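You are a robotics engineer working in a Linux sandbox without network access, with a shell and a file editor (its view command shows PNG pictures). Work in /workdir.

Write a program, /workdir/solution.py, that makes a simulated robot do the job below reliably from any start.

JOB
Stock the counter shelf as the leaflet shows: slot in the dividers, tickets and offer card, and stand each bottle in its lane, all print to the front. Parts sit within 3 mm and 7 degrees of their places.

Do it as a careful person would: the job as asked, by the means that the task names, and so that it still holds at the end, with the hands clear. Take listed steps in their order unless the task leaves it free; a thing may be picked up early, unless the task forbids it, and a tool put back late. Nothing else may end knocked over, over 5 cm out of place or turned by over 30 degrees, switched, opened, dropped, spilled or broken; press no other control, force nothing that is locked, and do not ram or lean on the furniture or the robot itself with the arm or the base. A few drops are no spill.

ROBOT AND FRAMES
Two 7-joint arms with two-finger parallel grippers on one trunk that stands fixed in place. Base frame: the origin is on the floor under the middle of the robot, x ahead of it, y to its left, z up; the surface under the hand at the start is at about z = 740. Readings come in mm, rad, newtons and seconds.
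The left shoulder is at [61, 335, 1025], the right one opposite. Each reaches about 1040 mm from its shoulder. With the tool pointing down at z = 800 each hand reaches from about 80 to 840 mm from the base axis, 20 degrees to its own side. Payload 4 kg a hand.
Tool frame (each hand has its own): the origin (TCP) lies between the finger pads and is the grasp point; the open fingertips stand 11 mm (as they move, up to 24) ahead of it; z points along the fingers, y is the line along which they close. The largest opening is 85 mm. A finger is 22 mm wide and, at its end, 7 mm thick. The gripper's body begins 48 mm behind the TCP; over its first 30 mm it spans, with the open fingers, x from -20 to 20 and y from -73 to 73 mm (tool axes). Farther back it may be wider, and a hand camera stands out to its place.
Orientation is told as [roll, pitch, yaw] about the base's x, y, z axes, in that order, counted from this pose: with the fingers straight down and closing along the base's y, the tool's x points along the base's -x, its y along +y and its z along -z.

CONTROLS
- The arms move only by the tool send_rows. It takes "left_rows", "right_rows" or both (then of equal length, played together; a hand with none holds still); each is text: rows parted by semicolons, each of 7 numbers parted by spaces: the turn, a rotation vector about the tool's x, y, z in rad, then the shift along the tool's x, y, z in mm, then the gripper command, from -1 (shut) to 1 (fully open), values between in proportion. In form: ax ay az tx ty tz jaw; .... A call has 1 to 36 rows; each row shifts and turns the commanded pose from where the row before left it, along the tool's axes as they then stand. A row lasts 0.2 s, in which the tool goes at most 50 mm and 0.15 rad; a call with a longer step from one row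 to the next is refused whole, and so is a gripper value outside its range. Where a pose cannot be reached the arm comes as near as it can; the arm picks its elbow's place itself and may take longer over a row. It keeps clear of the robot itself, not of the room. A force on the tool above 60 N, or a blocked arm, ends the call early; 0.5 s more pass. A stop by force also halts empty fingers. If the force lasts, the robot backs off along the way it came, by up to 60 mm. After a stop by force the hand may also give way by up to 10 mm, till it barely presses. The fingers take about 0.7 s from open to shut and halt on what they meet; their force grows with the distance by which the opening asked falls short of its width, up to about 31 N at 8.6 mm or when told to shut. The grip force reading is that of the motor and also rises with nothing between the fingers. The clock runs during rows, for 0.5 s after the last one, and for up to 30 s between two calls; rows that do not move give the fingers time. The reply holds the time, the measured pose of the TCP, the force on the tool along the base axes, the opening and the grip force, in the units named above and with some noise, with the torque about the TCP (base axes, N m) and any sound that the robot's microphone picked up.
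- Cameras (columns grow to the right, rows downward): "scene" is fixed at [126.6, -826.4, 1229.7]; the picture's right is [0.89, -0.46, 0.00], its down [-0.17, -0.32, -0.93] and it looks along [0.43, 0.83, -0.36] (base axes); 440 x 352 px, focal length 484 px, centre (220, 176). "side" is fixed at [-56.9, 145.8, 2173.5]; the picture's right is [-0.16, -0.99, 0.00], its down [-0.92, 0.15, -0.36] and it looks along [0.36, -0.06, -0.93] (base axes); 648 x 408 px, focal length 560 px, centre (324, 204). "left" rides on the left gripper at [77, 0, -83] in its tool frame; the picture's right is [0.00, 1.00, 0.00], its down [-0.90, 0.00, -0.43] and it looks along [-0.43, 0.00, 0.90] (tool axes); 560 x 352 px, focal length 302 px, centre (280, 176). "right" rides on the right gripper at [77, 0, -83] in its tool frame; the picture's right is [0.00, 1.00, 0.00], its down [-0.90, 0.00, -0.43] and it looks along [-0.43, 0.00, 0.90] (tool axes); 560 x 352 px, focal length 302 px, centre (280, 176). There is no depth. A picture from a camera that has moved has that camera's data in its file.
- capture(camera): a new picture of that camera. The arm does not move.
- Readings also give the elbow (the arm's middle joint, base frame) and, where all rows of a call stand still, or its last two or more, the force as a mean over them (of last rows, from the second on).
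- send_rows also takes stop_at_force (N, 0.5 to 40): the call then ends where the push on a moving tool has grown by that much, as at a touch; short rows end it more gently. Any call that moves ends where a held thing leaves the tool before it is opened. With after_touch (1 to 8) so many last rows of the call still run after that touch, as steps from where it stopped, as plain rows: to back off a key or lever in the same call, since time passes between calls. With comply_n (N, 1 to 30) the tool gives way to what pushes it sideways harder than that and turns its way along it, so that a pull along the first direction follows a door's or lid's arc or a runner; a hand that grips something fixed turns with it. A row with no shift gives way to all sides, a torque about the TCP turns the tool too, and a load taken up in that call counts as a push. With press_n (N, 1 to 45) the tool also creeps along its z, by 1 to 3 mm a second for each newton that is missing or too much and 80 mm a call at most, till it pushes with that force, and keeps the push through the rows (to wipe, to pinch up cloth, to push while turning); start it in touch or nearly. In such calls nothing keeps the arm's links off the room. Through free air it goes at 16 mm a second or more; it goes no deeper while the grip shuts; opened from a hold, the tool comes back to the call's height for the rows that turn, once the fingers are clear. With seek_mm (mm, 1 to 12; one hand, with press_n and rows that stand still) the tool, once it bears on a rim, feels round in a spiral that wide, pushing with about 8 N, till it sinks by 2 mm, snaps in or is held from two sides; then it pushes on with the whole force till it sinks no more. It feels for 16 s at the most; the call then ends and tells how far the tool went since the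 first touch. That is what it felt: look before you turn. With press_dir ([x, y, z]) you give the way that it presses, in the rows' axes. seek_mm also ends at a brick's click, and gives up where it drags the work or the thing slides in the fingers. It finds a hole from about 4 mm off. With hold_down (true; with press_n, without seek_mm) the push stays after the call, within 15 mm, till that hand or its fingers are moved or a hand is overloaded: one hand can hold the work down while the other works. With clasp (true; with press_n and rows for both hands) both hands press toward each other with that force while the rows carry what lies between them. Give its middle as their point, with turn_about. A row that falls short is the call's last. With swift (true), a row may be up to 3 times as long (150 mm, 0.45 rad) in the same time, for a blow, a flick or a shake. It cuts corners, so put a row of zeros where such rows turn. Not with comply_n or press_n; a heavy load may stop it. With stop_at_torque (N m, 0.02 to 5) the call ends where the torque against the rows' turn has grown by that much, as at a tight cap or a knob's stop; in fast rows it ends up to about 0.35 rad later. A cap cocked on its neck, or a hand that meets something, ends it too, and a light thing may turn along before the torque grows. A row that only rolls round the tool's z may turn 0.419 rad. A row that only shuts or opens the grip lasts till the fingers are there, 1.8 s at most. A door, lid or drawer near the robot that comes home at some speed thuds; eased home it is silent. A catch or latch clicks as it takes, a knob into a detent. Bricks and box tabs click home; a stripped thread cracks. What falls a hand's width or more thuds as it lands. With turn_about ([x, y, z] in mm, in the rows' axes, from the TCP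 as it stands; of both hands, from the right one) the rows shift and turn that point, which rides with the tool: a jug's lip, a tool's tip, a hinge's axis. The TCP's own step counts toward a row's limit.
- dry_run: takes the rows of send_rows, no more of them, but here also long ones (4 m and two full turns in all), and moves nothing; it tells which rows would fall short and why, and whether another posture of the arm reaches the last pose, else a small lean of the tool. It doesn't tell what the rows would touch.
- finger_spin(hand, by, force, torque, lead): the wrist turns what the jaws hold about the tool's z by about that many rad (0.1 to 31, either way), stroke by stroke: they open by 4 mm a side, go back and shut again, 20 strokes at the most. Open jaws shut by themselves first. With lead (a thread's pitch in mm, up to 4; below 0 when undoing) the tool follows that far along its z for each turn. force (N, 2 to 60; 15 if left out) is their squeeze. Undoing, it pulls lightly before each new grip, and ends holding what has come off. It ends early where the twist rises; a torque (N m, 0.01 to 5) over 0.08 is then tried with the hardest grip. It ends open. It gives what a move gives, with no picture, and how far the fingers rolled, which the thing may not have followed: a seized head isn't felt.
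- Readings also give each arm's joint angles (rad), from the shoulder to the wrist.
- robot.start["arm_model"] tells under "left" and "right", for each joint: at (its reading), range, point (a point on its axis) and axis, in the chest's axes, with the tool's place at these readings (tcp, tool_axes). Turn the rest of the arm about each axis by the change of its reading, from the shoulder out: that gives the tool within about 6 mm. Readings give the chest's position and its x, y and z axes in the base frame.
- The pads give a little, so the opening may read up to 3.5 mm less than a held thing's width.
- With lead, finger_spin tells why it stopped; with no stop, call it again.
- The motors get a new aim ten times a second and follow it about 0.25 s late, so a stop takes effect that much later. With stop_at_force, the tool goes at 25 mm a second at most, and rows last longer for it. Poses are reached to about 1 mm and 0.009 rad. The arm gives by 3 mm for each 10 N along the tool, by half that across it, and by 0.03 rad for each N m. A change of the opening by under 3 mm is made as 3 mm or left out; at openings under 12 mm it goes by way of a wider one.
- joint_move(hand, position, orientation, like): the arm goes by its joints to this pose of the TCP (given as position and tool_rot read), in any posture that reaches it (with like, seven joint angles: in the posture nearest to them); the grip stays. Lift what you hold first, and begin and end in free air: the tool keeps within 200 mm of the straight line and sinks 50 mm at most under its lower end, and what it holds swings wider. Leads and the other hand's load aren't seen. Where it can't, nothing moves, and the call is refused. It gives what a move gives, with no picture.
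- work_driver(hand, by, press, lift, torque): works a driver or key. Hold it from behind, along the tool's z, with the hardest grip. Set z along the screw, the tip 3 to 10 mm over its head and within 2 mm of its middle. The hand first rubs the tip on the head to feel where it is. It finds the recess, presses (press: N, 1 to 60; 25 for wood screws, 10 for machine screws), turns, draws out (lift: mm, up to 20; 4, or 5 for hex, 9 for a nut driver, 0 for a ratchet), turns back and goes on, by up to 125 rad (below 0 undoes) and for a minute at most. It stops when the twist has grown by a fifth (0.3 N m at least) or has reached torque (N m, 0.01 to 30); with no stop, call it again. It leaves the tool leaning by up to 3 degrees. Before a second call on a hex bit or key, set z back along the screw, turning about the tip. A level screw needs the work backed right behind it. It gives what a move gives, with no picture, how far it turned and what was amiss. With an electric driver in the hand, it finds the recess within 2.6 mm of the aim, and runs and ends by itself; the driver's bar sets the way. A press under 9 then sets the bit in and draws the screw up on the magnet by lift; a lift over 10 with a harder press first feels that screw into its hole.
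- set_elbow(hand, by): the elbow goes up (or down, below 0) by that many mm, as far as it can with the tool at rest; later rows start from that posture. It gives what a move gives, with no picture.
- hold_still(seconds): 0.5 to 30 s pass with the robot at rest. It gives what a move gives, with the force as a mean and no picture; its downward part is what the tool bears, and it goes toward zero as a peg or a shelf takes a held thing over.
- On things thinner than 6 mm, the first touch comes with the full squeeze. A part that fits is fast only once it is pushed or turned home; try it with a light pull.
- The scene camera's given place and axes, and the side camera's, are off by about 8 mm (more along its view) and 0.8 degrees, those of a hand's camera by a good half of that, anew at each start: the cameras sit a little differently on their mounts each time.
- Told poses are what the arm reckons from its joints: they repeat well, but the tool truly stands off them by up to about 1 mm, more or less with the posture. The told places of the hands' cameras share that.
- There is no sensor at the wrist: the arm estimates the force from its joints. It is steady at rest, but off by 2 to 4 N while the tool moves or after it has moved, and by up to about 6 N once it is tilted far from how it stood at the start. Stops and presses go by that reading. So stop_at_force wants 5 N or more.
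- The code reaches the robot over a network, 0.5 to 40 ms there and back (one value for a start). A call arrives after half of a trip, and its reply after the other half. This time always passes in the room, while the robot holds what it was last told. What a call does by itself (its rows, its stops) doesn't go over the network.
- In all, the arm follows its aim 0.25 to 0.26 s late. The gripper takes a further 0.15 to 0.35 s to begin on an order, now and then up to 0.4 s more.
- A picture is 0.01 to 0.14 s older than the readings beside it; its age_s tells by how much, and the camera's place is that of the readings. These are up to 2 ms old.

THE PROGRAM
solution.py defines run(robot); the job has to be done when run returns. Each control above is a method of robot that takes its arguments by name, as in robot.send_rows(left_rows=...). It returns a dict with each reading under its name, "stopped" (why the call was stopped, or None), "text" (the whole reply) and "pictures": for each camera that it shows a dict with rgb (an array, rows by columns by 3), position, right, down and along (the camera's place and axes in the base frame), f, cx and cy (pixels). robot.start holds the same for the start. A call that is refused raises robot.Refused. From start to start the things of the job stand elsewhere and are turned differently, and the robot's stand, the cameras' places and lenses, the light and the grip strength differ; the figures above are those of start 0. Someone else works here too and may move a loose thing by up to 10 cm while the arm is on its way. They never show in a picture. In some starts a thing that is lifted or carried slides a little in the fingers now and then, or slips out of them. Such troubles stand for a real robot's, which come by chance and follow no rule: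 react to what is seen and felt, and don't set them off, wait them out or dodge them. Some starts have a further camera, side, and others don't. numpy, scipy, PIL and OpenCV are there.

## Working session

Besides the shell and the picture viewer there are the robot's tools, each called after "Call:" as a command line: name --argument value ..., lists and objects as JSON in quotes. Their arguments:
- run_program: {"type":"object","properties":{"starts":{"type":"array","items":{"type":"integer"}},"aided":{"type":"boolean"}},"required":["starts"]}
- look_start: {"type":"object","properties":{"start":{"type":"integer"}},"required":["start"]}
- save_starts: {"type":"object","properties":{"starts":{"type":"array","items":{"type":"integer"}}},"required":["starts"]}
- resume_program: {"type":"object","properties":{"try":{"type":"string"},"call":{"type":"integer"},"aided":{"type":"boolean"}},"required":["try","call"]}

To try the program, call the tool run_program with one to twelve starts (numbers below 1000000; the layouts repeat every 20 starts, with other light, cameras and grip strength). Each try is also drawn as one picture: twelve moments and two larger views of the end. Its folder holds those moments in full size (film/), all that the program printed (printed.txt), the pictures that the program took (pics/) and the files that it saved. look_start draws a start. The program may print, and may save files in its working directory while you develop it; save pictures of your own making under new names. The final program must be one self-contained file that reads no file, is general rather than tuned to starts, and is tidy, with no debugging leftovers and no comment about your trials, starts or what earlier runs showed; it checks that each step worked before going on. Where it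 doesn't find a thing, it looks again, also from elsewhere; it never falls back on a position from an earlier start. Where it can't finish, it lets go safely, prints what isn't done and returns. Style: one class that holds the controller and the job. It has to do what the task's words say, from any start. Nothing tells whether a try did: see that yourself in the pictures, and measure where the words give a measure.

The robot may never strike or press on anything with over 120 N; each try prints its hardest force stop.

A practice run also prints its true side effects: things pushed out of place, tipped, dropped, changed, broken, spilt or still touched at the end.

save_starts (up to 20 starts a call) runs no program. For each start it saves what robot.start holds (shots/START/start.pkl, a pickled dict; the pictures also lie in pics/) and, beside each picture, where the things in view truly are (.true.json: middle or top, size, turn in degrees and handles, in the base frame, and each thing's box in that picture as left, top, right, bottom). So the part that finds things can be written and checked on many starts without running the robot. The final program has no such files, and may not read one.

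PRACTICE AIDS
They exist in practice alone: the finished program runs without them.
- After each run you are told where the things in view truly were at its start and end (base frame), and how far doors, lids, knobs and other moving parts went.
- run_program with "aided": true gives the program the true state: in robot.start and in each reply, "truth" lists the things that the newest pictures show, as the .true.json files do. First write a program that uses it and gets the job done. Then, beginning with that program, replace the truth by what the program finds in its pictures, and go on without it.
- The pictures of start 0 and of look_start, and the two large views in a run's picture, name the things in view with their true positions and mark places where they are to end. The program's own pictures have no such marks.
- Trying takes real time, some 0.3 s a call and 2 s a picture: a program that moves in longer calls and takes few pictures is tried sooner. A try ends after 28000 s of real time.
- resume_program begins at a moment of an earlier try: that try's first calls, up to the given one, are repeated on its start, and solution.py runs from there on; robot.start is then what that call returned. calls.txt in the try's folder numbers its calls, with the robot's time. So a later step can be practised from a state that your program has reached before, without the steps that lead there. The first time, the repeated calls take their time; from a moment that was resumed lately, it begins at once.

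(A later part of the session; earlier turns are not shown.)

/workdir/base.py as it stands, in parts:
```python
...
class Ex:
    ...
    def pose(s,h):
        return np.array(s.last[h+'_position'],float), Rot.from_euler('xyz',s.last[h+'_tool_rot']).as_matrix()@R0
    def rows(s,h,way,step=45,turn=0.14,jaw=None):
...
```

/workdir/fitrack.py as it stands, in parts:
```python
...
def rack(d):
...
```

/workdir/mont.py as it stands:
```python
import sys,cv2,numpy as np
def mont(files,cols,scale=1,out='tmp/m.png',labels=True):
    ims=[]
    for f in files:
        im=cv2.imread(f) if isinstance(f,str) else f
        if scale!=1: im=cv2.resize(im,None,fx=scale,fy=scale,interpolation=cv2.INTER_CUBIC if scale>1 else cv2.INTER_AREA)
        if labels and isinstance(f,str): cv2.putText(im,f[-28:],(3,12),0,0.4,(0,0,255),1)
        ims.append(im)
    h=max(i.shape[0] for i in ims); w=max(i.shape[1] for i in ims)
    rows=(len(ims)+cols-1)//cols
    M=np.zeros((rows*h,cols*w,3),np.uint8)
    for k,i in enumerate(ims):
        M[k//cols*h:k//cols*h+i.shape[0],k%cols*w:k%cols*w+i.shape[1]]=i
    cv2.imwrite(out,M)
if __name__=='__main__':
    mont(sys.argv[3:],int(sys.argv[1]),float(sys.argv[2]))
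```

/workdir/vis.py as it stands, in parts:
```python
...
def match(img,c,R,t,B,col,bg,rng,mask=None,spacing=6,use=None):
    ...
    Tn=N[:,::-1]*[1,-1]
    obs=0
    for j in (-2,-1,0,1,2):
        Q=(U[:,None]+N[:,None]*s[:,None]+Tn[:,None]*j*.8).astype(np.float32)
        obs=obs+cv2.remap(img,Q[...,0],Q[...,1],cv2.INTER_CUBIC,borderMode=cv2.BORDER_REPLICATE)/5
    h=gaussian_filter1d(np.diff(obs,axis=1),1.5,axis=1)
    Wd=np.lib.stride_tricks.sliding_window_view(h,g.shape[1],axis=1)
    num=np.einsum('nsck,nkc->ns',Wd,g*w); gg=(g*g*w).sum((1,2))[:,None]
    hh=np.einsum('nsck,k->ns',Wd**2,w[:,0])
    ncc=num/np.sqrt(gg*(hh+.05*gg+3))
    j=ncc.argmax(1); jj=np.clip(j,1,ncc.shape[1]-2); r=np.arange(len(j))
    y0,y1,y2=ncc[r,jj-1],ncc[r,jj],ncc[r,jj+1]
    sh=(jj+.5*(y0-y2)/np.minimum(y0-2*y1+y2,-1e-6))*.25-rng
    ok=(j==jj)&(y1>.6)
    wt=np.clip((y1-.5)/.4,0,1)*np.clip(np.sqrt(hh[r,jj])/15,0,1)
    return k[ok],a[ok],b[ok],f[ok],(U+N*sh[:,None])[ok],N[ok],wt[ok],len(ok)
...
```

View /workdir/tmp/m.png

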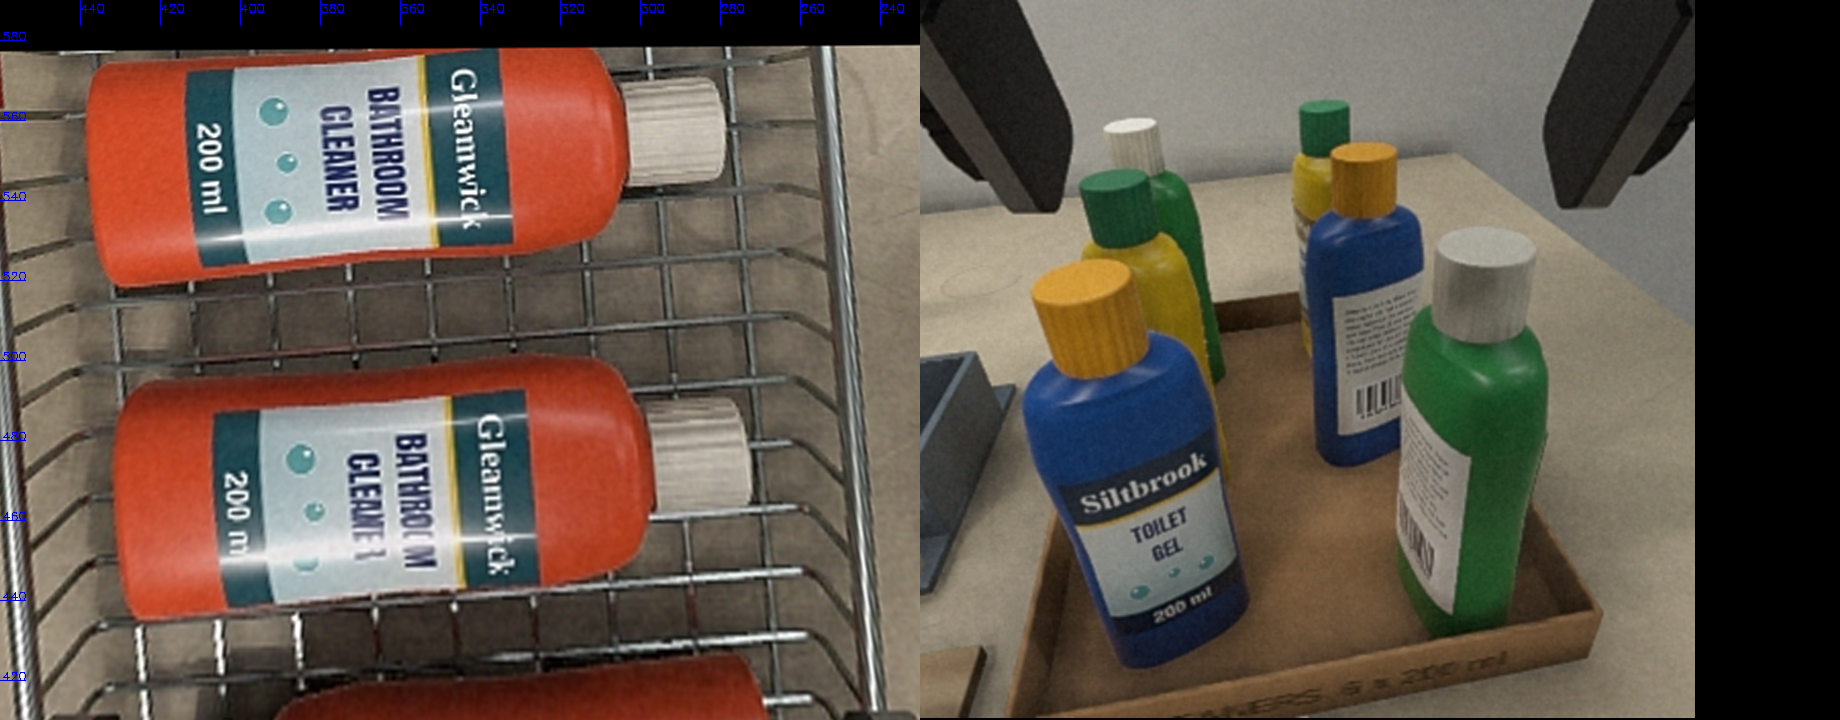

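```bash
mkdir -p /workdir/src && cd /workdir && cat > src/a_head.py <<'E'
"""Stocks the counter shelf: dividers, tickets, two rows of bottles and the offer card.

Every thing is a model of coloured convex solids. It is found in the hand cameras' pictures by
its colours and measured by its edges: before it is gripped, in the hand, and in its place.
Lengths are in mm, angles in rad and poses are 4 x 4 matrices. A thing's own x points to its
back, y to its left as seen from the front, and z up; a part's origin is where it is gripped.
"""
from itertools import product
from types import SimpleNamespace as Record

import cv2
import numpy as np
from numpy.linalg import inv, norm
from scipy.ndimage import gaussian_filter1d
from scipy.spatial import ConvexHull
from scipy.spatial.transform import Rotation

DEG = np.pi / 180
UP = np.array([0., 0., 1.])
TABLE = 740.
SIDES = {"left": 1, "right": -1}

# Colours of faces that look up, in a picture balanced on the table top.
TOP, SLATE, WHITE, GREY, BLACK = (190, 180, 160), (98, 108, 124), (235, 232, 226), (185, 182, 178), (35, 35, 35)
WOOD, GROOVE, CLEAR, LABEL, LIME = (145, 116, 86), (70, 55, 40), (195, 203, 208), (195, 210, 215), (200, 210, 60)
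# Body, cap and label band of each product; its ticket has the body's colour.
PRODUCTS = {"blue": ((35, 72, 170), (240, 165, 50), (25, 38, 70)),
            "green": ((32, 135, 55), WHITE, (45, 65, 35)),
            "yellow": ((215, 180, 28), (60, 160, 115), (110, 75, 25)),
            "red": ((220, 75, 40), WHITE, (28, 78, 88))}

# The leaflet's plan, from left to right, and the shelf's measures.
LANES = ("blue", "green", "yellow", "red", "red")
PITCH, ROW, FLOOR, RAIL, POST, POST_TOP = 68.2, 20.6, 8., -66.1, 66.26, 174.
# Thickness, width and height of the flat parts, and their slots (x, y) in the rack.
PLATES = {"divider": (3.15, 84.3, 56.), "ticket": (2.4, 55.5, 40.), "card": (2.2, 94.5, 78.)}
SLOTS = {"divider": ((-38.1, 139.2), (0, 139.2), (-38.1, 37.2), (0, 37.2)),
         "ticket": ((-38.1, -65), (0, -65), (-38.1, -145.1), (0, -145.1), (38.1, -105)),
         "card": ((38.1, 88.3),)}
PINCH = 10.
# Height, half depth and half width of the bottle's body; the cap's middle and radius.
PROFILE = np.array([(0, 14.5, 26), (3, 16.5, 28), (25, 16.4, 27.8), (65, 15.4, 26), (100, 16.4, 27.8),
                    (112, 16.2, 27.3), (120, 15, 24.5), (125, 13.5, 19), (128, 12, 13)])
CAP, CAP_RADIUS = 139., 12.8
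BANDS, BACK, LABEL_WIDTH, SQUARE = (22, 33, 80, 97), (28, 92), (22., 20.), 2.6


def frame(place=(0, 0, 0), turn=(0, 0, 0)):
    """The pose, or stack of poses, with this place and rotation vector."""
    place, turn = np.broadcast_arrays(np.asarray(place, float), np.asarray(turn, float))
    pose = np.zeros(place.shape[:-1] + (4, 4))
    pose[..., :3, :3] = Rotation.from_rotvec(turn.reshape(-1, 3).copy()).as_matrix().reshape(place.shape + (3,))
    pose[..., :3, 3], pose[..., 3, 3] = place, 1
    return pose


def apply(pose, points):
    return points @ np.swapaxes(pose[..., :3, :3], -1, -2) + pose[..., None, :3, 3]


def turn_of(pose):
    return Rotation.from_matrix(pose[:3, :3]).as_rotvec()


def unit(vectors):
    return vectors / (norm(vectors, axis=-1, keepdims=True) + 1e-9)


def solid(points, colour):
    """The convex hull of the points: its planes, and its edges with the two faces beside each."""
    points = np.array(points, float)
    hull = ConvexHull(points)
    planes, face = np.unique(hull.equations.round(5), axis=0, return_inverse=True)
    face = face.ravel()
    edges = np.array([(*np.delete(corners, k), face[i], face[other]) for i, corners in enumerate(hull.simplices)
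                      for k, other in enumerate(hull.neighbors[i]) if face[i] < face[other]])
    sharp = (planes[edges[:, 2], :3] * planes[edges[:, 3], :3]).sum(1) < .6
    return Record(points=points, planes=planes, edges=edges[:, :2], faces=edges[:, 2:], sharp=sharp, colour=colour,
                  triangles=points[hull.simplices], normals=hull.equations[:, :3])


def box(xs, ys, zs, colour):
    return solid(list(product(xs, ys, zs)), colour)


def holder(x, y, heights, width, length, mouth, inner):
    """A white holder with a slot along y; the measures are half measures."""
    along, slot = (y - length, y + length), (x - 1.28, x + 1.28)
    solids = [box(slot, (y - inner, y + inner), (heights[0], heights[0] + 2), BLACK)]
    for side in (-1, 1):
        solids += [box((x + side * mouth, x + side * width), along, heights, WHITE),
                   box((x + side * 1.28, x + side * mouth), along, (heights[0], heights[1] - 1.2), GREY),
                   box(slot, (y + side * inner, y + side * length), heights, WHITE)]
    return solids


def shelf_solids():
    solids = [box((-73.8, 73.8), (-172.8, 172.8), (0, FLOOR), SLATE),
              box((-46.3, -42.65), (-169.15, 169.15), (FLOOR, 25.7), SLATE),
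              box((42.65, 46.3), (-169.15, 169.15), (FLOOR, 49.7), SLATE),
              box((62.8, 69.8), (-11.8, 11.8), (FLOOR, 156.8), SLATE),
              *holder(POST, 0, (156.8, POST_TOP), 5.6, 52.4, 2.9, 48.6)]
    for lane in range(-2, 3):
        solids += holder(RAIL, lane * PITCH, (FLOOR, 18.7), 4.46, 32, 2.53, 30.1)
    for side in (-1, 1):
        solids.append(box((-46.3, 46.3), (side * 169.15, side * 172.8), (FLOOR, 49.7), SLATE))
        for y in (np.arange(4) - 1.5) * PITCH:
            rib = y + side * 2.9, y + side * 4.5
            solids += [box((-42.65, -38.15), rib, (FLOOR, 25.9), SLATE), box((38.15, 42.65), rib, (FLOOR, 39.8), SLATE)]
    return solids


def rack_solids():
    solids = [box((-54.3, 50.2), (-191.2, 191.2), (0, FLOOR), WOOD)]
    for kind, width, length, top in (("divider", 5.2, 46.6, 20.5), ("ticket", 4.4, 32.5, 20.5), ("card", 4.4, 52.1, 31.5)):
        for x, y in SLOTS[kind]:
            along, slot = (y - length, y + length), PLATES[kind][0] / 2 + 1.4
            solids += [box((x + side * slot, x + side * width), along, (FLOOR, top), WOOD) for side in (-1, 1)]
            solids.append(box((x - slot, x + slot), along, (FLOOR, top - 1.5), GROOVE))
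    return solids


def plate_solids(kind, colour):
    """A divider, or a ticket or card with its pale printed panel on the front."""
    thickness, width, height = PLATES[kind]
    bends = [(3 - 3 * np.cos(a), 3 - 3 * np.sin(a)) for a in np.linspace(0, np.pi / 2, 3)]
    solids = [solid([(x * thickness / 2, y * (width / 2 - dy), PINCH - height / 2 + z * (height / 2 - dz))
                     for x, y, z in product((-1, 1), repeat=3) for dy, dz in bends], colour)]
    return solids


def bottle_solids(body, cap, band):
    def rings(heights, angles, swell=0.):
        depth, width = (np.interp(heights, PROFILE[:, 0], PROFILE[:, k]) + swell for k in (1, 2))
        x, y = (np.sign(wave) * abs(wave) ** (2 / SQUARE) for wave in (np.cos(angles), np.sin(angles)))
        return [(d * a, w * b, z - CAP) for z, d, w in zip(heights, depth, width) for a, b in zip(x, y)]

    around = (np.arange(24) + .5) * 15 * DEG
    front, back = (around[abs(around - middle) < 80 * DEG] for middle in (np.pi, np.pi))
    front, back = (np.linspace(-1, 1, 9) * np.arcsin((w / 27) ** (SQUARE / 2)) for w in LABEL_WIDTH)
    solids = [solid(rings(PROFILE[:4, 0], around), body), solid(rings(PROFILE[3:, 0], around), body),
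              solid([(CAP_RADIUS * np.cos(a), CAP_RADIUS * np.sin(a), z) for a in around for z in (-11, 11)], cap),
              solid(rings(BACK, back, .3), WHITE)]
    return solids + [solid(rings(BANDS[k:k + 2], front + np.pi, .3), colour) for k, colour in enumerate((band, LABEL, band))]


def hand_solids(opening):
    """The gripper with its camera, in the tool's frame, a little larger than it is."""
    half = opening / 2
    tip = np.sqrt(57.15 ** 2 - (half - 4.9) ** 2) - 32
    solids = [box((-38, 38), (-45, 45), (-78, -190), BLACK), box((40, 104), (-25, 25), (-70, -125), BLACK)]
    for side in (-1, 1):
        pad = [(x, side * (half + y), tip - z) for x in (-11, 11) for y, z in ((0, 0), (7.5, 0), (0, 38), (15, 38))]
        link = [(x, side * y, z) for x in (-20, 20)
                for y, z in ((half, tip - 38), (half + 22, tip - 38), (half + 31, tip - 60), (70, -80), (5, -80))]
        solids += [solid(pad, BLACK), solid(link, BLACK)]
    return solids


def surface_spots(solids, count, rng):
    """Points on the open surface with their normals and colours; small patches get more than their share."""
    spots = []
    for part in solids:
        a, b, c = part.triangles.transpose(1, 0, 2)
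        area = norm(np.cross(b - a, c - a), axis=1) / 2
        chosen = rng.choice(len(area), int(area.sum() / 8) + 1, p=area / area.sum())
        points = np.einsum("nk,nkd->nd", rng.dirichlet((1, 1, 1), len(chosen)), part.triangles[chosen])
        spots.append(np.c_[points, part.normals[chosen], np.tile(part.colour, (len(chosen), 1))])
    spots = np.concatenate(spots)
    for part, out in product(solids, (.1, 4)):
        spots = spots[((spots[:, :3] + out * spots[:, 3:6]) @ part.planes[:, :3].T + part.planes[:, 3]).max(1) > 0]
    spots = spots[spots[:, 5] > -.5]
    _, group, sizes = np.unique(spots[:, 6:], axis=0, return_inverse=True, return_counts=True)
    share = sizes[group.ravel()] ** -.5
    return spots[rng.choice(len(spots), count, p=share / share.sum())]


def likeness(rgb, colour):
    """From 0 to 1: how much each pixel looks like this colour, in light or in shade."""
    total = rgb.sum(-1, keepdims=True) + 15
    tint = (np.array(colour, np.float32) + 5) / (sum(colour) + 15)
    off = (((rgb + 5) / total - tint) ** 2).sum(-1) / (.03 + .2 * norm(tint - 1 / 3)) ** 2
    return np.exp(-.5 * (off + (np.log(total[..., 0] / (.8 * sum(colour) + 15)) / .35) ** 2))


def resting(pose, shift, turn, rise=.3, tilt=.002):
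    """The uncertainty, along and about its own axes, of a thing that may have slid on the table."""
    upright = abs(pose[2, :3])
    level = np.sqrt(1.0001 - upright ** 2)
    return np.r_[np.hypot(shift * level, rise * upright), np.hypot(turn * upright, tilt * level)]


E
cat > src/b_see.py <<'E'
    # ---------------------------------------------------------------- models and pictures

    def add(self, name, kind, solids, colour=None):
        """A thing that is not yet found. Its pose counts from its base: a thing, a hand or None."""
        thing = Record(name=name, kind=kind, colour=colour, solids=solids, pose=None, base=None,
                       spots=surface_spots(solids, 300, self.rng))
        self.things.append(thing)
        return thing

    def where(self, thing):
        return thing.pose if thing.base is None else self.where(thing.base) @ thing.pose

    def attach(self, thing, base):
        pose = self.where(thing)
        thing.base, thing.pose = base, pose if base is None else inv(self.where(base)) @ pose

    def found(self):
        return [thing for thing in self.things if thing.pose is not None]

    def make_view(self, hand, picture):
        pose = np.eye(4)
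        pose[:3, :3] = Rotation.from_matrix(np.array([picture[k] for k in ("right", "down", "along")]).T).as_matrix()
        pose[:3, 3] = picture["position"]
        view = Record(pose=pose, mount=hand.mount, f=picture["f"], centre=np.array([picture["cx"], picture["cy"]]) - .5,
                      rgb=np.asarray(picture["rgb"], np.float32) * hand.gain)
        view.hidden = self.cover(view, hand_solids(hand.opening), hand.pose, 9)
        return view

    @staticmethod
    def pixels(view, points):
        """Where points in the camera's frame lie in its picture."""
        return points[..., :2] / np.maximum(points[..., 2:], 1) * view.f + view.centre

    def seen_from(self, view, pose):
        return inv(view.pose @ view.mount.pose) @ pose

    def cover(self, view, solids, pose, margin=1):
        """The mask of the pixels that these solids cover."""
        mask = np.zeros(view.rgb.shape[:2], np.uint8)
        for part in solids:
            points = apply(self.seen_from(view, pose), part.points)
            if points[:, 2].mean() > 20:
                cv2.fillConvexPoly(mask, cv2.convexHull(self.pixels(view, points).round().astype(np.int32)), 1)
        return cv2.dilate(mask, np.ones((margin, margin), np.uint8)) > 0

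    def trace(self, view, pixels):
        """Inverse depth (0 for none) and colour of the models at bundles of pixels, shaped (n, k, 2)."""
        flat = ((pixels - view.centre) / view.f).astype(np.float32)
        rays, low, high = np.dstack([flat, np.ones_like(flat[..., 0])]), flat.min(1), flat.max(1)
        nearness, colour = np.zeros(rays.shape[:2]), np.zeros(rays.shape)
        for thing in self.found():
            pose, up = self.seen_from(view, self.where(thing)), self.where(thing)[2, :3]
            for part in thing.solids:
                corners = apply(pose, part.points)
                corners = corners[:, :2] / np.maximum(corners[:, 2:], 1)
                near = np.flatnonzero(((high > corners.min(0)) & (low < corners.max(0))).all(1))
                planes = part.planes @ inv(pose) if len(near) else np.zeros((0, 4))
                front = planes[:, 3] > 0
                if not front.any():
                    continue
                slopes = (-planes[:, :3] / planes[:, 3:]).astype(np.float32)
                entries = rays[near] @ slopes[front].T
                entry = entries.min(2)
                i, k = np.nonzero(entry > np.maximum(nearness[near], (rays[near] @ slopes[~front].T).max(2)))
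                light = .66 + .34 * np.maximum(part.planes[front, :3] @ up, 0)
                nearness[near[i], k] = entry[i, k]
                colour[near[i], k] = light[entries[i, k].argmin(1), None] * part.colour
        return nearness, colour

    # ---------------------------------------------------------------- finding things by colour

    def search(self, thing, views, guesses, spread):
        """The poses near the guesses where the thing's colours fit best, the best first, with their scores."""
        colours, group = np.unique(thing.spots[:, 6:], axis=0, return_inverse=True)
        maps = []
        for view in views:
            hidden = view.hidden.copy()
            for other in self.found():
                if other is not thing and other.kind == thing.kind:
                    hidden |= self.cover(view, other.solids, self.where(other))
            rgb = cv2.GaussianBlur(view.rgb, (0, 0), .8)
            layers = [np.where(hidden, -1, likeness(rgb, colour)) for colour in colours]
            maps.append(np.pad(np.float32(layers), ((0, 0), (1, 1), (1, 1)), constant_values=-1))

        def score(poses, count):
            spots, total, seen = np.float32(thing.spots[:count]), 0, 0
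            for view, layers in zip(views, maps):
                relative = np.float32(self.seen_from(view, poses))
                points = apply(relative, spots[:, :3])
                facing = (spots[:, 3:6] @ relative[:, :3, :3].transpose(0, 2, 1) * points).sum(2) < -.25 * points[..., 2]
                column, row = np.clip(self.pixels(view, points) + 1.5, 0, np.array(layers.shape[:0:-1]) - 1).astype(int).T
                values = layers[group.ravel()[:count], row.T, column.T]
                counts = facing & (values >= 0)
                total, seen = total + (values * counts).sum(1), seen + counts.sum(1)
            return total / (seen + .08 * count)

        poses = guesses
        for count, keep in ((24, 2000), (120, 24)):
            scores = np.concatenate([score(poses[k:k + 10000], count) for k in range(0, len(poses), 10000)])
            poses = poses[np.argsort(-scores)[:keep]]
        for size in (1, 1, .7, .5, .4, .3, .2):
            steps = self.rng.normal(size=(len(poses), 24, 6)) * spread * size
            steps[:, :2] = 0
            steps[:, 1, 5] = np.pi
            trials = poses[:, None] @ frame(steps[..., :3], steps[..., 3:])
            scores = score(trials.reshape(-1, 4, 4), 300).reshape(len(poses), -1)
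            order = np.argsort(-scores.max(1))[:max(6, len(poses) * 3 // 4)]
            poses, scores = trials[order, scores[order].argmax(1)], scores[order].max(1)
        return poses, scores

    # ---------------------------------------------------------------- measuring things by their edges

    def outline(self, view, thing, margin):
        """Points on the thing's visible edges in the camera's frame, and the edges' normals in the picture."""
        pose = self.seen_from(view, self.where(thing))
        ends = []
        for part in thing.solids:
            one, two = (part.planes @ inv(pose)[:, 3] > 0)[part.faces.T]
            ends.append(part.points[part.edges[(one != two) | (one & two & part.sharp)]])
        ends = apply(pose, np.concatenate(ends))
        lengths = norm(ends[:, 1] - ends[:, 0], axis=1) * view.f / np.maximum(ends[..., 2].mean(1), 80)
        marks = np.arange(1, lengths.sum(), max(3, lengths.sum() / 2500))
        k = np.searchsorted(lengths.cumsum(), marks)
        along = ends[k, 1] - ends[k, 0]
        points = ends[k, 1] - along * ((lengths.cumsum()[k] - marks) / lengths[k])[:, None]
        pixels = self.pixels(view, points)
        normals = unit(self.pixels(view, points + .01 * along) - pixels)[:, ::-1] * (1, -1)
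        keep = (points[:, 2] > 30) & (abs(pixels - view.centre) < view.centre - margin).all(1)
        keep[keep] = ~view.hidden[tuple(pixels[keep].round().astype(int).T[::-1])]
        keep[keep] = self.trace(view, pixels[keep, None])[0][:, 0] * (points[keep, 2] - .6) < 1
        return points[keep], normals[keep]

    def match(self, view, thing, scale):
        """Slides the colour profile that is expected across each edge over the picture, up to 3 * scale pixels.

        Returns the edge points, their normals, the shifts that fit best and their weights.
        """
        points, normals = self.outline(view, thing, 4 * scale + 2)
        if len(points) == 0:
            return points, normals, np.zeros(0), np.zeros(0)
        across = self.pixels(view, points)[:, None] + normals[:, None] * (np.arange(28) - 13.5)[:, None] * scale / 2
        rgb = cv2.GaussianBlur(view.rgb, (0, 0), .6 * scale) if scale > 1 else view.rgb
        beside = normals[:, None, ::-1] * (scale, -scale)
        seen = np.mean([cv2.remap(rgb, np.float32(across + k * beside), None, cv2.INTER_CUBIC, borderMode=cv2.BORDER_REPLICATE)
                        for k in (-1, 0, 1)], axis=0)
        nearness, expected = self.trace(view, across[:, 6:-6])
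        behind = np.repeat(np.stack([seen[:, 2:6].mean(1), seen[:, -6:-2].mean(1)], 1), 8, axis=1)
        expected = np.where(nearness[..., None] > 0, expected, behind)
        telling = (abs(expected[:, 7] - expected[:, 8]).max(1) > 18) & (nearness[:, 7:9].max(1) > 0)
        wanted = gaussian_filter1d(np.diff(expected[telling], axis=1), 1.6, axis=1)
        slopes = gaussian_filter1d(np.diff(seen[telling], axis=1), .75, axis=1)
        windows = np.lib.stride_tricks.sliding_window_view(slopes, 15, axis=1)
        focus = np.exp(-.5 * (np.arange(-7, 8) / 4.4) ** 2)
        power = np.einsum("nkc,k->n", wanted ** 2, focus)[:, None]
        contrast = np.einsum("nsck,k->ns", windows ** 2, focus)
        fits = np.einsum("nsck,nkc,k->ns", windows, wanted, focus) / np.sqrt(power * (contrast + .05 * power + 6))
        rows, best = np.arange(len(fits)), fits[:, 1:-1].argmax(1) + 1
        before, peak, after = (fits[rows, best + k] for k in (-1, 0, 1))
        shifts = (best - 6 + .5 * (before - after) / np.minimum(before - 2 * peak + after, -1e-3)) * scale / 2
        weights = np.clip((peak - .55) / .35, 0, 1) * (peak >= np.maximum(before, after))
        return points[telling], normals[telling], shifts, weights

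    def fit(self, views, things, free, scales=(3, 2, 1, 1)):
        """Adjusts the free poses (of things, views or camera mounts, each with its uncertainty) to the edges.

        Returns, for each view, how many edge points are met and how many were looked for.
        """
        stiffness = np.concatenate([spread for _, spread in free]) ** -2.
        moved = np.zeros(len(stiffness))
        for scale in scales:
            found = []
            for (number, view), thing in product(enumerate(views), things):
                points, normals, shifts, weights = self.match(view, thing, scale)
                pulls = np.c_[normals, -(normals * points[:, :2]).sum(1) / points[:, 2]] * view.f / points[:, 2:]
                slopes = np.zeros((len(points), len(free), 6))
                for k, (block, _) in enumerate(free):
                    if block is view or block is view.mount:
                        slopes[:, k] = -np.c_[pulls, np.cross(points, pulls)]
                    elif block is thing or block is thing.base:
                        back = inv(self.seen_from(view, self.where(block)))
                        turned = pulls @ back[:3, :3].T
                        slopes[:, k] = np.c_[turned, np.cross(apply(back, points), turned)]
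                found.append((slopes.reshape(len(points), len(moved)), shifts, weights, np.full(len(points), number)))
            slopes, shifts, weights, numbers = map(np.concatenate, zip(*found))
            step = np.zeros(len(moved))
            for width in (3, 2, 1.5, 1, .7, .5, .5):
                trust = weights / (1 + ((slopes @ step - shifts) / (width * scale)) ** 2) / scale ** 2
                step = np.linalg.solve(slopes.T * trust @ slopes + np.diag(stiffness),
                                       slopes.T @ (trust * shifts) - stiffness * moved)
            moved += step
            for (block, _), change in zip(free, step.reshape(-1, 6)):
                block.pose = block.pose @ frame(change[:3], change[3:])
        met = (weights > 0) & (abs(slopes @ step - shifts) < 1)
        return np.bincount(numbers, met, len(views)), np.bincount(numbers, minlength=len(views))

E
cat > dev.py <<'E'
"offline harness: builds the class from src parts and feeds saved shots"
import pickle,time,sys
src=open('src/a_head.py').read()+"class Eyes:\n"+open('src/b_see.py').read()
exec(compile(src,'src','exec'))
from mont import mont
np.set_printoptions(precision=2,suppress=True,linewidth=170)
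def eyes(he=None):
    e=Eyes(); e.rng=np.random.default_rng(0); e.things=[]
    e.hands={h:Record(name=h,mount=Record(pose=np.eye(4)),gain=np.ones(3,np.float32),opening=85,pose=None,base=None) for h in SIDES}
    if he is not None:
        for k,h in enumerate(SIDES): e.hands[h].mount.pose=frame(he[6*k:6*k+3],he[6*k+3:6*k+6]*1e-3)
    return e
def setview(e,s):
    h=e.hands[s['hand']]; L=s['last']
    h.pose=frame(L[h.name+'_position']); h.pose[:3,:3]=Rotation.from_euler('xyz',L[h.name+'_tool_rot']).as_matrix()@np.diag([-1,1,-1]); h.opening=min(85,L[h.name+'_grip_width'])
    return e.make_view(h,s)
def show(e,v,things=None,z=2,scale=1,mask=False):
    im=cv2.resize(np.uint8(v.rgb.clip(0,255))[:,:,::-1],None,fx=z,fy=z,interpolation=cv2.INTER_CUBIC)
    if mask: cv2.drawContours(im,cv2.findContours(cv2.resize(np.uint8(v.hidden),None,fx=z,fy=z),cv2.RETR_LIST,cv2.CHAIN_APPROX_NONE)[0],-1,(255,255,0),1)
    for t in things or e.found():
        P,N,s,w=e.match(v,t,scale)
        for u,ok in zip((e.pixels(v,P)+.5)*z-.5,(w>0)&(abs(s)<1)): cv2.circle(im,tuple(int(round(a)) for a in u),1 if z>2 else 0,(0,255,0) if ok else (255,0,255),-1)
    return im
def desc(p): return '%s yaw %.1f tilt %.1f'%(np.round(p[:3,3],1),np.degrees(np.arctan2(-p[0,1],p[1,1])),np.degrees(np.arccos(min(1,p[2,2]))))
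def load(r): return pickle.load(open(f'runs/{r}/shots.pkl','rb'))
HE11=pickle.load(open('runs/004_start11/fit.pkl','rb'))[4][:12]
E
cat > t1.py <<'E'
from dev import *
S=load('005_start11'); e=eyes(HE11)
for i in (5,13,30,32):
    v=setview(e,S[i]); x=v.rgb[~v.hidden]; m=np.median(x,0)
    for _ in range(5): m=np.median(x[likeness(x,m/.8)>.5],0)
    print(i,m)
e.hands['right'].gain=np.float32([1.1,1.1,1.15])
V=[setview(e,S[i]) for i in (30,32,34)]; VL=[setview(e,S[i]) for i in (5,8,13,15)]
def scatter(n,rest):
    g=e.rng; return frame(np.c_[g.uniform(200,850,n),g.uniform(-650,650,n),np.full(n,TABLE)],g.uniform(-np.pi,np.pi,(n,1))*UP)@rest
def find(t,V,rest,n=100000):
    t0=time.time(); P,s=e.search(t,V,scatter(n,rest),resting(rest,8,.15,.3)); t1=time.time(); t.pose=P[0]; a=desc(t.pose)
    q=e.fit(V,[t],[(t,resting(rest,5,.15,1.5))]); print(t.name,s[:3],a,'->',desc(t.pose),q,'%.1f %.1f'%(t1-t0,time.time()-t1))
find(e.add('shelf','shelf',shelf_solids()),VL[2:]+V[:1],frame())
find(e.add('rack','rack',rack_solids()),VL[2:]+V[:1],frame())
for c in ('blue','green','yellow')*2: find(e.add(c,'bottle',bottle_solids(*PRODUCTS[c])),V,frame((0,0,CAP+4)))
for c in ('red',)*4: find(e.add(c,'bottle',bottle_solids(*PRODUCTS[c])),VL[:2],frame((0,0,21),(0,np.pi/2,0)))
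pickle.dump([(t.name,t.pose) for t in e.things],open('tmp/poses11.pkl','wb'))
mont([show(e,V[1],mask=True),show(e,setview(e,S[7]),mask=True)],1,1,'tmp/m.png')
E
python t1.py
```

```text
5 [164. 151. 130.]
13 [107. 105. 104.]
30 [169. 158. 136.]
32 [166. 155. 134.]
shelf [0.45 0.44 0.44] [536.9 116.5 740.6] yaw -23.0 tilt 0.4 -> [539.2 113.9 740.4] yaw -24.0 tilt 0.4 (array([67., 45., 28.]), array([562, 477, 230])) 0.8 0.2
rack [0.45 0.45 0.45] [ 364.7 -179.3  739.5] yaw -170.6 tilt 0.1 -> [ 365.8 -186.2  735.7] yaw -174.2 tilt 0.1 (array([224.,  94., 177.]), array([1354,  477, 1238])) 0.7 0.4
blue [0.4 0.4 0.4] [ 655.1 -104.5  883.8] yaw -139.7 tilt 0.1 -> [ 655.1 -104.5  883.8] yaw -139.7 tilt 0.1 (array([0., 0., 0.]), array([  8, 148,  65])) 0.8 0.1
green [0.41 0.41 0.41] [ 254.5 -480.8  882.3] yaw -146.7 tilt 0.1 -> [ 254.5 -480.8  882.3] yaw -146.7 tilt 0.1 (array([0., 0., 0.]), array([  0, 113,  72])) 0.7 0.1
yellow [0.41 0.37 0.37] [ 594.5 -345.9  883.3] yaw 98.3 tilt 0.1 -> [ 591.6 -345.   881.9] yaw 105.7 tilt 0.1 (array([103., 145., 179.]), array([204, 215, 231])) 0.7 0.1
blue [0.4  0.39 0.39] [636.5 -75.1 882.6] yaw -162.1 tilt 0.3 -> [636.5 -75.1 882.6] yaw -162.1 tilt 0.3 (array([0., 0., 0.]), array([92, 51, 64])) 0.8 0.1
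green [0.36 0.36 0.36] [ 647.1 -146.3  882.8] yaw -128.9 tilt 0.2 -> [ 648.  -146.3  882.8] yaw -129.0 tilt 0.2 (array([0., 0., 2.]), array([ 67, 186, 132])) 0.7 0.1
yellow [0.38 0.35 0.34] [ 707.6 -636.3  882.4] yaw -174.4 tilt 0.2 -> [ 707.4 -636.5  882.4] yaw -174.5 tilt 0.2 (array([0., 0., 0.]), array([56,  0,  0])) 0.8 0.1
red [0.48 0.47 0.47] [795.6 469.2 761.7] yaw -127.8 tilt 90.0 -> [794.6 470.6 761.5] yaw -127.3 tilt 90.0 (array([5., 0.]), array([21, 15])) 0.5 0.1
red [0.47 0.47 0.47] [776.6 417.7 761.3] yaw -121.7 tilt 90.2 -> [776.2 416.8 761.2] yaw -121.0 tilt 90.2 (array([1., 2.]), array([32, 33])) 0.5 0.1
red [0.46 0.46 0.46] [478.1 286.5 760.7] yaw -84.0 tilt 90.1 -> [476.5 286.8 760.4] yaw -85.5 tilt 90.1 (array([109., 237.]), array([235, 321])) 0.5 0.1
red [0.44 0.4  0.38] [728.7 420.1 760.6] yaw 15.1 tilt 90.2 -> [724.7 421.4 760.8] yaw 13.5 tilt 90.2 (array([ 2., 13.]), array([55, 76])) 0.5 0.1
```

```bash
cd /workdir && cat > t2.py <<'E'
import dev
from dev import *
S=load('005_start11'); e=eyes(HE11)
for h in e.hands.values(): h.gain=np.float32([190/167,180/155,160/133])
VR=[setview(e,s) for s in S[30:42]]; VL=[setview(e,s) for s in S[5:13]]; VK=[setview(e,s) for s in S[13:24]]
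sh=e.add('shelf','shelf',shelf_solids()); sh.pose=frame((503,23,740),(0,0,3*DEG))
rk=e.add('rack','rack',rack_solids()); rk.pose=frame((348.3,-.5,740),(0,0,3.2*DEG))
for kind,cols in (('divider',[CLEAR]*4),('ticket',[PRODUCTS[c][0] for c in 'green red red blue yellow'.split()]),('card',[LIME])):
    for (x,y),c in zip(SLOTS[kind],cols):
        t=e.add(kind+str(c),kind,plate_solids(kind,c)); t.base=rk; t.pose=frame((x,y,FLOOR+PLATES[kind][2]-PINCH))
B=[]
for c,x,y,a in (('yellow',499,-256,45),('green',413,-369,11),('green',584,-249,-120),('blue',414,-263,-65),('blue',507,-351,115),('yellow',592,-345,15)):
    t=e.add(c,'bottle',bottle_solids(*PRODUCTS[c])); t.pose=frame((x,y,744+CAP),(0,0,(a+90)*DEG)); B.append((t,VR))
for x,y,a in ((551,291,-85),(476,286,-85),(392,392,95),(318,285,-85)):
    t=e.add('red','bottle',bottle_solids(*PRODUCTS['red'])); t.pose=frame((x,y,761),(0,0,a*DEG))@frame(turn=(0,np.pi/2,0)); B.append((t,VL))
for t,V in B[6:]:
    g=e.rng.normal(size=(3000,6))*resting(t.pose,10,.1); t.pose=e.search(t,V[:4],t.pose@frame(g[:,:3],g[:,3:]),resting(t.pose,4,.05))[0][0]
for t,V in B:
    q=e.fit(V,[t],[(t,resting(t.pose,5,.15,1.5,.01))],(4,3,2,1,1)); print(t.name,desc(t.pose),q[0].sum()/q[1].sum())
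for t in (sh,rk): q=e.fit(VK,[t],[(t,resting(t.pose,2,.02,1))]); print(t.name,desc(t.pose),q[0].sum()/q[1].sum())
pickle.dump([t.pose for t in e.things],open('tmp/poses11.pkl','wb'))
# colours
from collections import defaultdict
C=defaultdict(list)
for t,V in B+[(t,VK) for t in e.things[:12]]:
  for v in V:
    T=e.seen_from(v,e.where(t)); P=apply(T,t.spots[:,:3]); U=e.pixels(v,P); ok=(abs(U-v.centre)<v.centre-2).all(1)&((t.spots[:,3:6]@T[:3,:3].T*P).sum(1)<-.3*P[:,2])
    ok[ok]=~v.hidden[U[ok,1].round().astype(int),U[ok,0].round().astype(int)]&(e.trace(v,U[ok,None])[0][:,0]*(P[ok,2]-1)<1)
    for sp,u in zip(t.spots[ok],U[ok].round().astype(int)): C[t.name[:7] if t.kind!='ticket' else 'ticket',tuple(int(a) for a in sp[6:]),(e.where(t)[2,:3]@sp[3:6])>.6].append(v.rgb[u[1],u[0]])
for k in sorted(C):
    x=np.array(C[k])
    if len(x)>25: print(k,len(x),np.median(x,0).round(),np.percentile(x.sum(1),[20,80]).round())
# shape residuals
R=defaultdict(list)
for t,V in B:
  for v in V:
    P,N,s,w=e.match(v,t,1); T=inv(e.seen_from(v,t.pose)); L=apply(T,P)+[0,0,CAP]; n=np.c_[N,-(N*P[:,:2]).sum(1)/P[:,2]]@T[:3,:3].T
    for l,d,x in zip(L[w>.5],(unit(n)*(s*P[:,2]/v.f)[:,None])[w>.5],unit(n)[w>.5]):
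        k=abs(x).argmax()
        if abs(x[k])>.75: R['xyz'[k]+('' if k==0 else 'F' if l[0]<-4 else 'B' if l[0]>4 else 'S'),int(round(l[2]) if k==2 else l[2]//10*10)].append(d@x/x[k]*(np.sign(l[k]) if k<2 else 1))
print('; '.join('%s %d: %.1f (%d)'%(*k,np.median(R[k]),len(R[k])) for k in sorted(R) if len(R[k])>25))
mont([show(e,VR[7],mask=True),show(e,VK[9],mask=True)],1,1,'tmp/m.png')
E
python t2.py
```

```text
yellow [ 499.4 -256.   881.9] yaw 136.1 tilt 0.2 0.6346089850249584
green [ 412.9 -369.3  881.8] yaw 101.6 tilt 0.7 0.5507653858169322
green [ 584.  -249.1  881.8] yaw -30.0 tilt 0.2 0.7604333868378812
blue [ 414.3 -262.7  882.2] yaw 25.1 tilt 0.0 0.6018569087930092
blue [ 507.  -351.7  882. ] yaw -155.2 tilt 0.1 0.7213717085119412
yellow [ 591.7 -345.   881.8] yaw 108.2 tilt 0.2 0.5718816067653277
red [557.2 293.  760. ] yaw -85.5 tilt 90.4 0.6057377049180328
red [476.3 286.7 760. ] yaw -85.6 tilt 90.3 0.549317738791423
red [384.  408.7 758.8] yaw 94.7 tilt 91.2 0.5739856801909308
red [313.8 273.9 760.6] yaw -85.4 tilt 89.8 0.6278643446379468
shelf [503.3  22.7 739.3] yaw 3.4 tilt 0.2 0.8085014409221902
rack [351.3  -0.9 738.9] yaw 2.7 tilt 0.1 0.7468839884947267
('blue', (25, 38, 70), np.False_) 104 [55. 50. 57.] [128. 275.]
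('blue', (35, 72, 170), np.False_) 569 [34. 51. 87.] [144. 207.]
('blue', (35, 72, 170), np.True_) 27 [ 56.  84. 141.] [247. 334.]
('blue', (195, 210, 215), np.False_) 195 [115. 122. 120.] [307. 420.]
('blue', (235, 232, 226), np.False_) 190 [142. 139. 131.] [364. 451.]
('blue', (240, 165, 50), np.False_) 205 [144. 102.  29.] [239. 311.]
('blue', (240, 165, 50), np.True_) 183 [220. 163.  58.] [408. 478.]
('card(20', (200, 210, 60), np.False_) 686 [126. 128.  41.] [177. 377.]
('divider', (195, 203, 208), np.False_) 2039 [116. 121. 122.] [286. 433.]
('divider', (195, 203, 208), np.True_) 313 [212. 221. 226.] [509. 736.]
('green', (32, 135, 55), np.False_) 603 [41. 88. 46.] [142. 224.]
('green', (32, 135, 55), np.True_) 88 [ 50. 119.  66.] [214. 270.]
('green', (45, 65, 35), np.False_) 171 [44. 53. 28.] [ 94. 211.]
('green', (195, 210, 215), np.False_) 163 [131. 135. 129.] [339. 442.]
('green', (235, 232, 226), np.False_) 403 [158. 154. 143.] [396. 501.]
('green', (235, 232, 226), np.True_) 82 [234. 236. 228.] [609. 786.]
('rack', (70, 55, 40), np.True_) 115 [71. 59. 42.] [ 92. 302.]
('rack', (145, 116, 86), np.False_) 242 [72. 57. 42.] [104. 222.]
('rack', (145, 116, 86), np.True_) 602 [108.  91.  73.] [163. 363.]
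('red', (28, 78, 88), np.True_) 1107 [74. 88. 96.] [207. 459.]
('red', (195, 210, 215), np.True_) 1522 [203. 217. 227.] [536. 720.]
('red', (220, 75, 40), np.False_) 312 [116.  44.  26.] [145. 245.]
('red', (220, 75, 40), np.True_) 972 [213.  87.  58.] [292. 418.]
('red', (235, 232, 226), np.False_) 144 [130. 119. 110.] [261. 518.]
('red', (235, 232, 226), np.True_) 299 [221. 217. 208.] [559. 693.]
('shelf', (98, 108, 124), np.False_) 231 [42. 46. 53.] [108. 178.]
('shelf', (98, 108, 124), np.True_) 300 [ 84.  92. 102.] [174. 351.]
('shelf', (185, 182, 178), np.True_) 91 [127. 127. 126.] [272. 475.]
('shelf', (235, 232, 226), np.False_) 63 [111. 106. 102.] [207. 416.]
('shelf', (235, 232, 226), np.True_) 48 [213. 217. 218.] [451. 774.]
('ticket', (32, 135, 55), np.False_) 516 [36. 71. 36.] [110. 421.]
('ticket', (32, 135, 55), np.True_) 38 [ 85. 145.  94.] [304. 372.]
('ticket', (35, 72, 170), np.False_) 619 [39. 51. 75.] [115. 377.]
('ticket', (35, 72, 170), np.True_) 58 [ 64.  92. 142.] [223. 335.]
('ticket', (215, 180, 28), np.False_) 725 [123. 106.  64.] [192. 413.]
('ticket', (215, 180, 28), np.True_) 70 [225. 196.  93.] [363. 576.]
('ticket', (220, 75, 40), np.False_) 1106 [113.  45.  26.] [148. 341.]
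('ticket', (220, 75, 40), np.True_) 142 [192.  96.  69.] [259. 418.]
('yellow', (60, 160, 115), np.False_) 148 [43. 80. 51.] [149. 201.]
('yellow', (60, 160, 115), np.True_) 131 [ 64. 137. 100.] [269. 350.]
('yellow', (110, 75, 25), np.False_) 65 [82. 65. 41.] [133. 284.]
('yellow', (195, 210, 215), np.False_) 81 [109. 113. 108.] [291. 371.]
('yellow', (215, 180, 28), np.False_) 385 [131. 107.  19.] [188. 326.]
('yellow', (215, 180, 28), np.True_) 80 [180. 154.  42.] [336. 419.]
('yellow', (235, 232, 226), np.False_) 314 [123. 124. 119.] [286. 453.]
x 0: 0.5 (391); x 10: 0.8 (56); x 20: 0.8 (649); x 30: -0.1 (760); x 40: -0.0 (260); x 50: -0.1 (252); x 60: -0.1 (238); x 70: 0.1 (392); x 80: 0.3 (549); x 90: -0.1 (796); x 100: 0.1 (175); x 110: 0.0 (331); x 120: 0.2 (607); x 130: 0.3 (165); x 140: 0.0 (265); x 150: -0.1 (483); yB 0: 0.4 (47); yB 10: 0.0 (26); yB 20: 1.0 (51); yB 30: 1.4 (94); yB 40: 1.4 (103); yB 50: 1.4 (111); yB 60: 1.4 (103); yB 70: 1.5 (79); yB 80: 0.6 (52); yB 90: -0.1 (59); yB 100: -0.5 (38); yB 110: -1.0 (97); yB 120: 0.1 (107); yB 130: 0.2 (93); yB 140: 0.2 (112); yB 150: -0.0 (129); yF 0: 0.1 (60); yF 10: -0.3 (53); yF 20: 0.1 (148); yF 30: 0.5 (249); yF 40: 0.6 (317); yF 50: 0.4 (321); yF 60: 0.3 (342); yF 70: 0.6 (294); yF 80: 0.4 (210); yF 90: 0.3 (197); yF 100: -0.5 (71); yF 110: -1.0 (151); yF 120: 0.0 (93); yF 130: 0.4 (97); yF 140: 0.0 (134); yF 150: -0.2 (126); yS 0: -0.0 (106); yS 10: -0.3 (39); yS 20: -0.1 (38); yS 30: 0.1 (52); yS 40: 0.2 (67); yS 50: 0.3 (77); yS 60: 0.3 (67); yS 70: 0.2 (63); yS 80: 0.1 (67); yS 90: -0.2 (93); yS 100: -0.8 (142); yS 110: -1.1 (201); yS 120: 0.1 (237); yS 130: 0.3 (172); yS 140: 0.2 (196); yS 150: -0.1 (290); zB 0: 0.6 (32); zB 128: -0.1 (47); zB 150: 0.0 (110); zF 0: -0.1 (303); zF 22: 1.8 (264); zF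 33: 1.8 (785); zF 80: -0.2 (830); zF 97: 0.5 (437); zF 128: -1.2 (397); zF 150: -0.2 (331); zS 128: -0.5 (35); zS 150: -0.0 (70)
```

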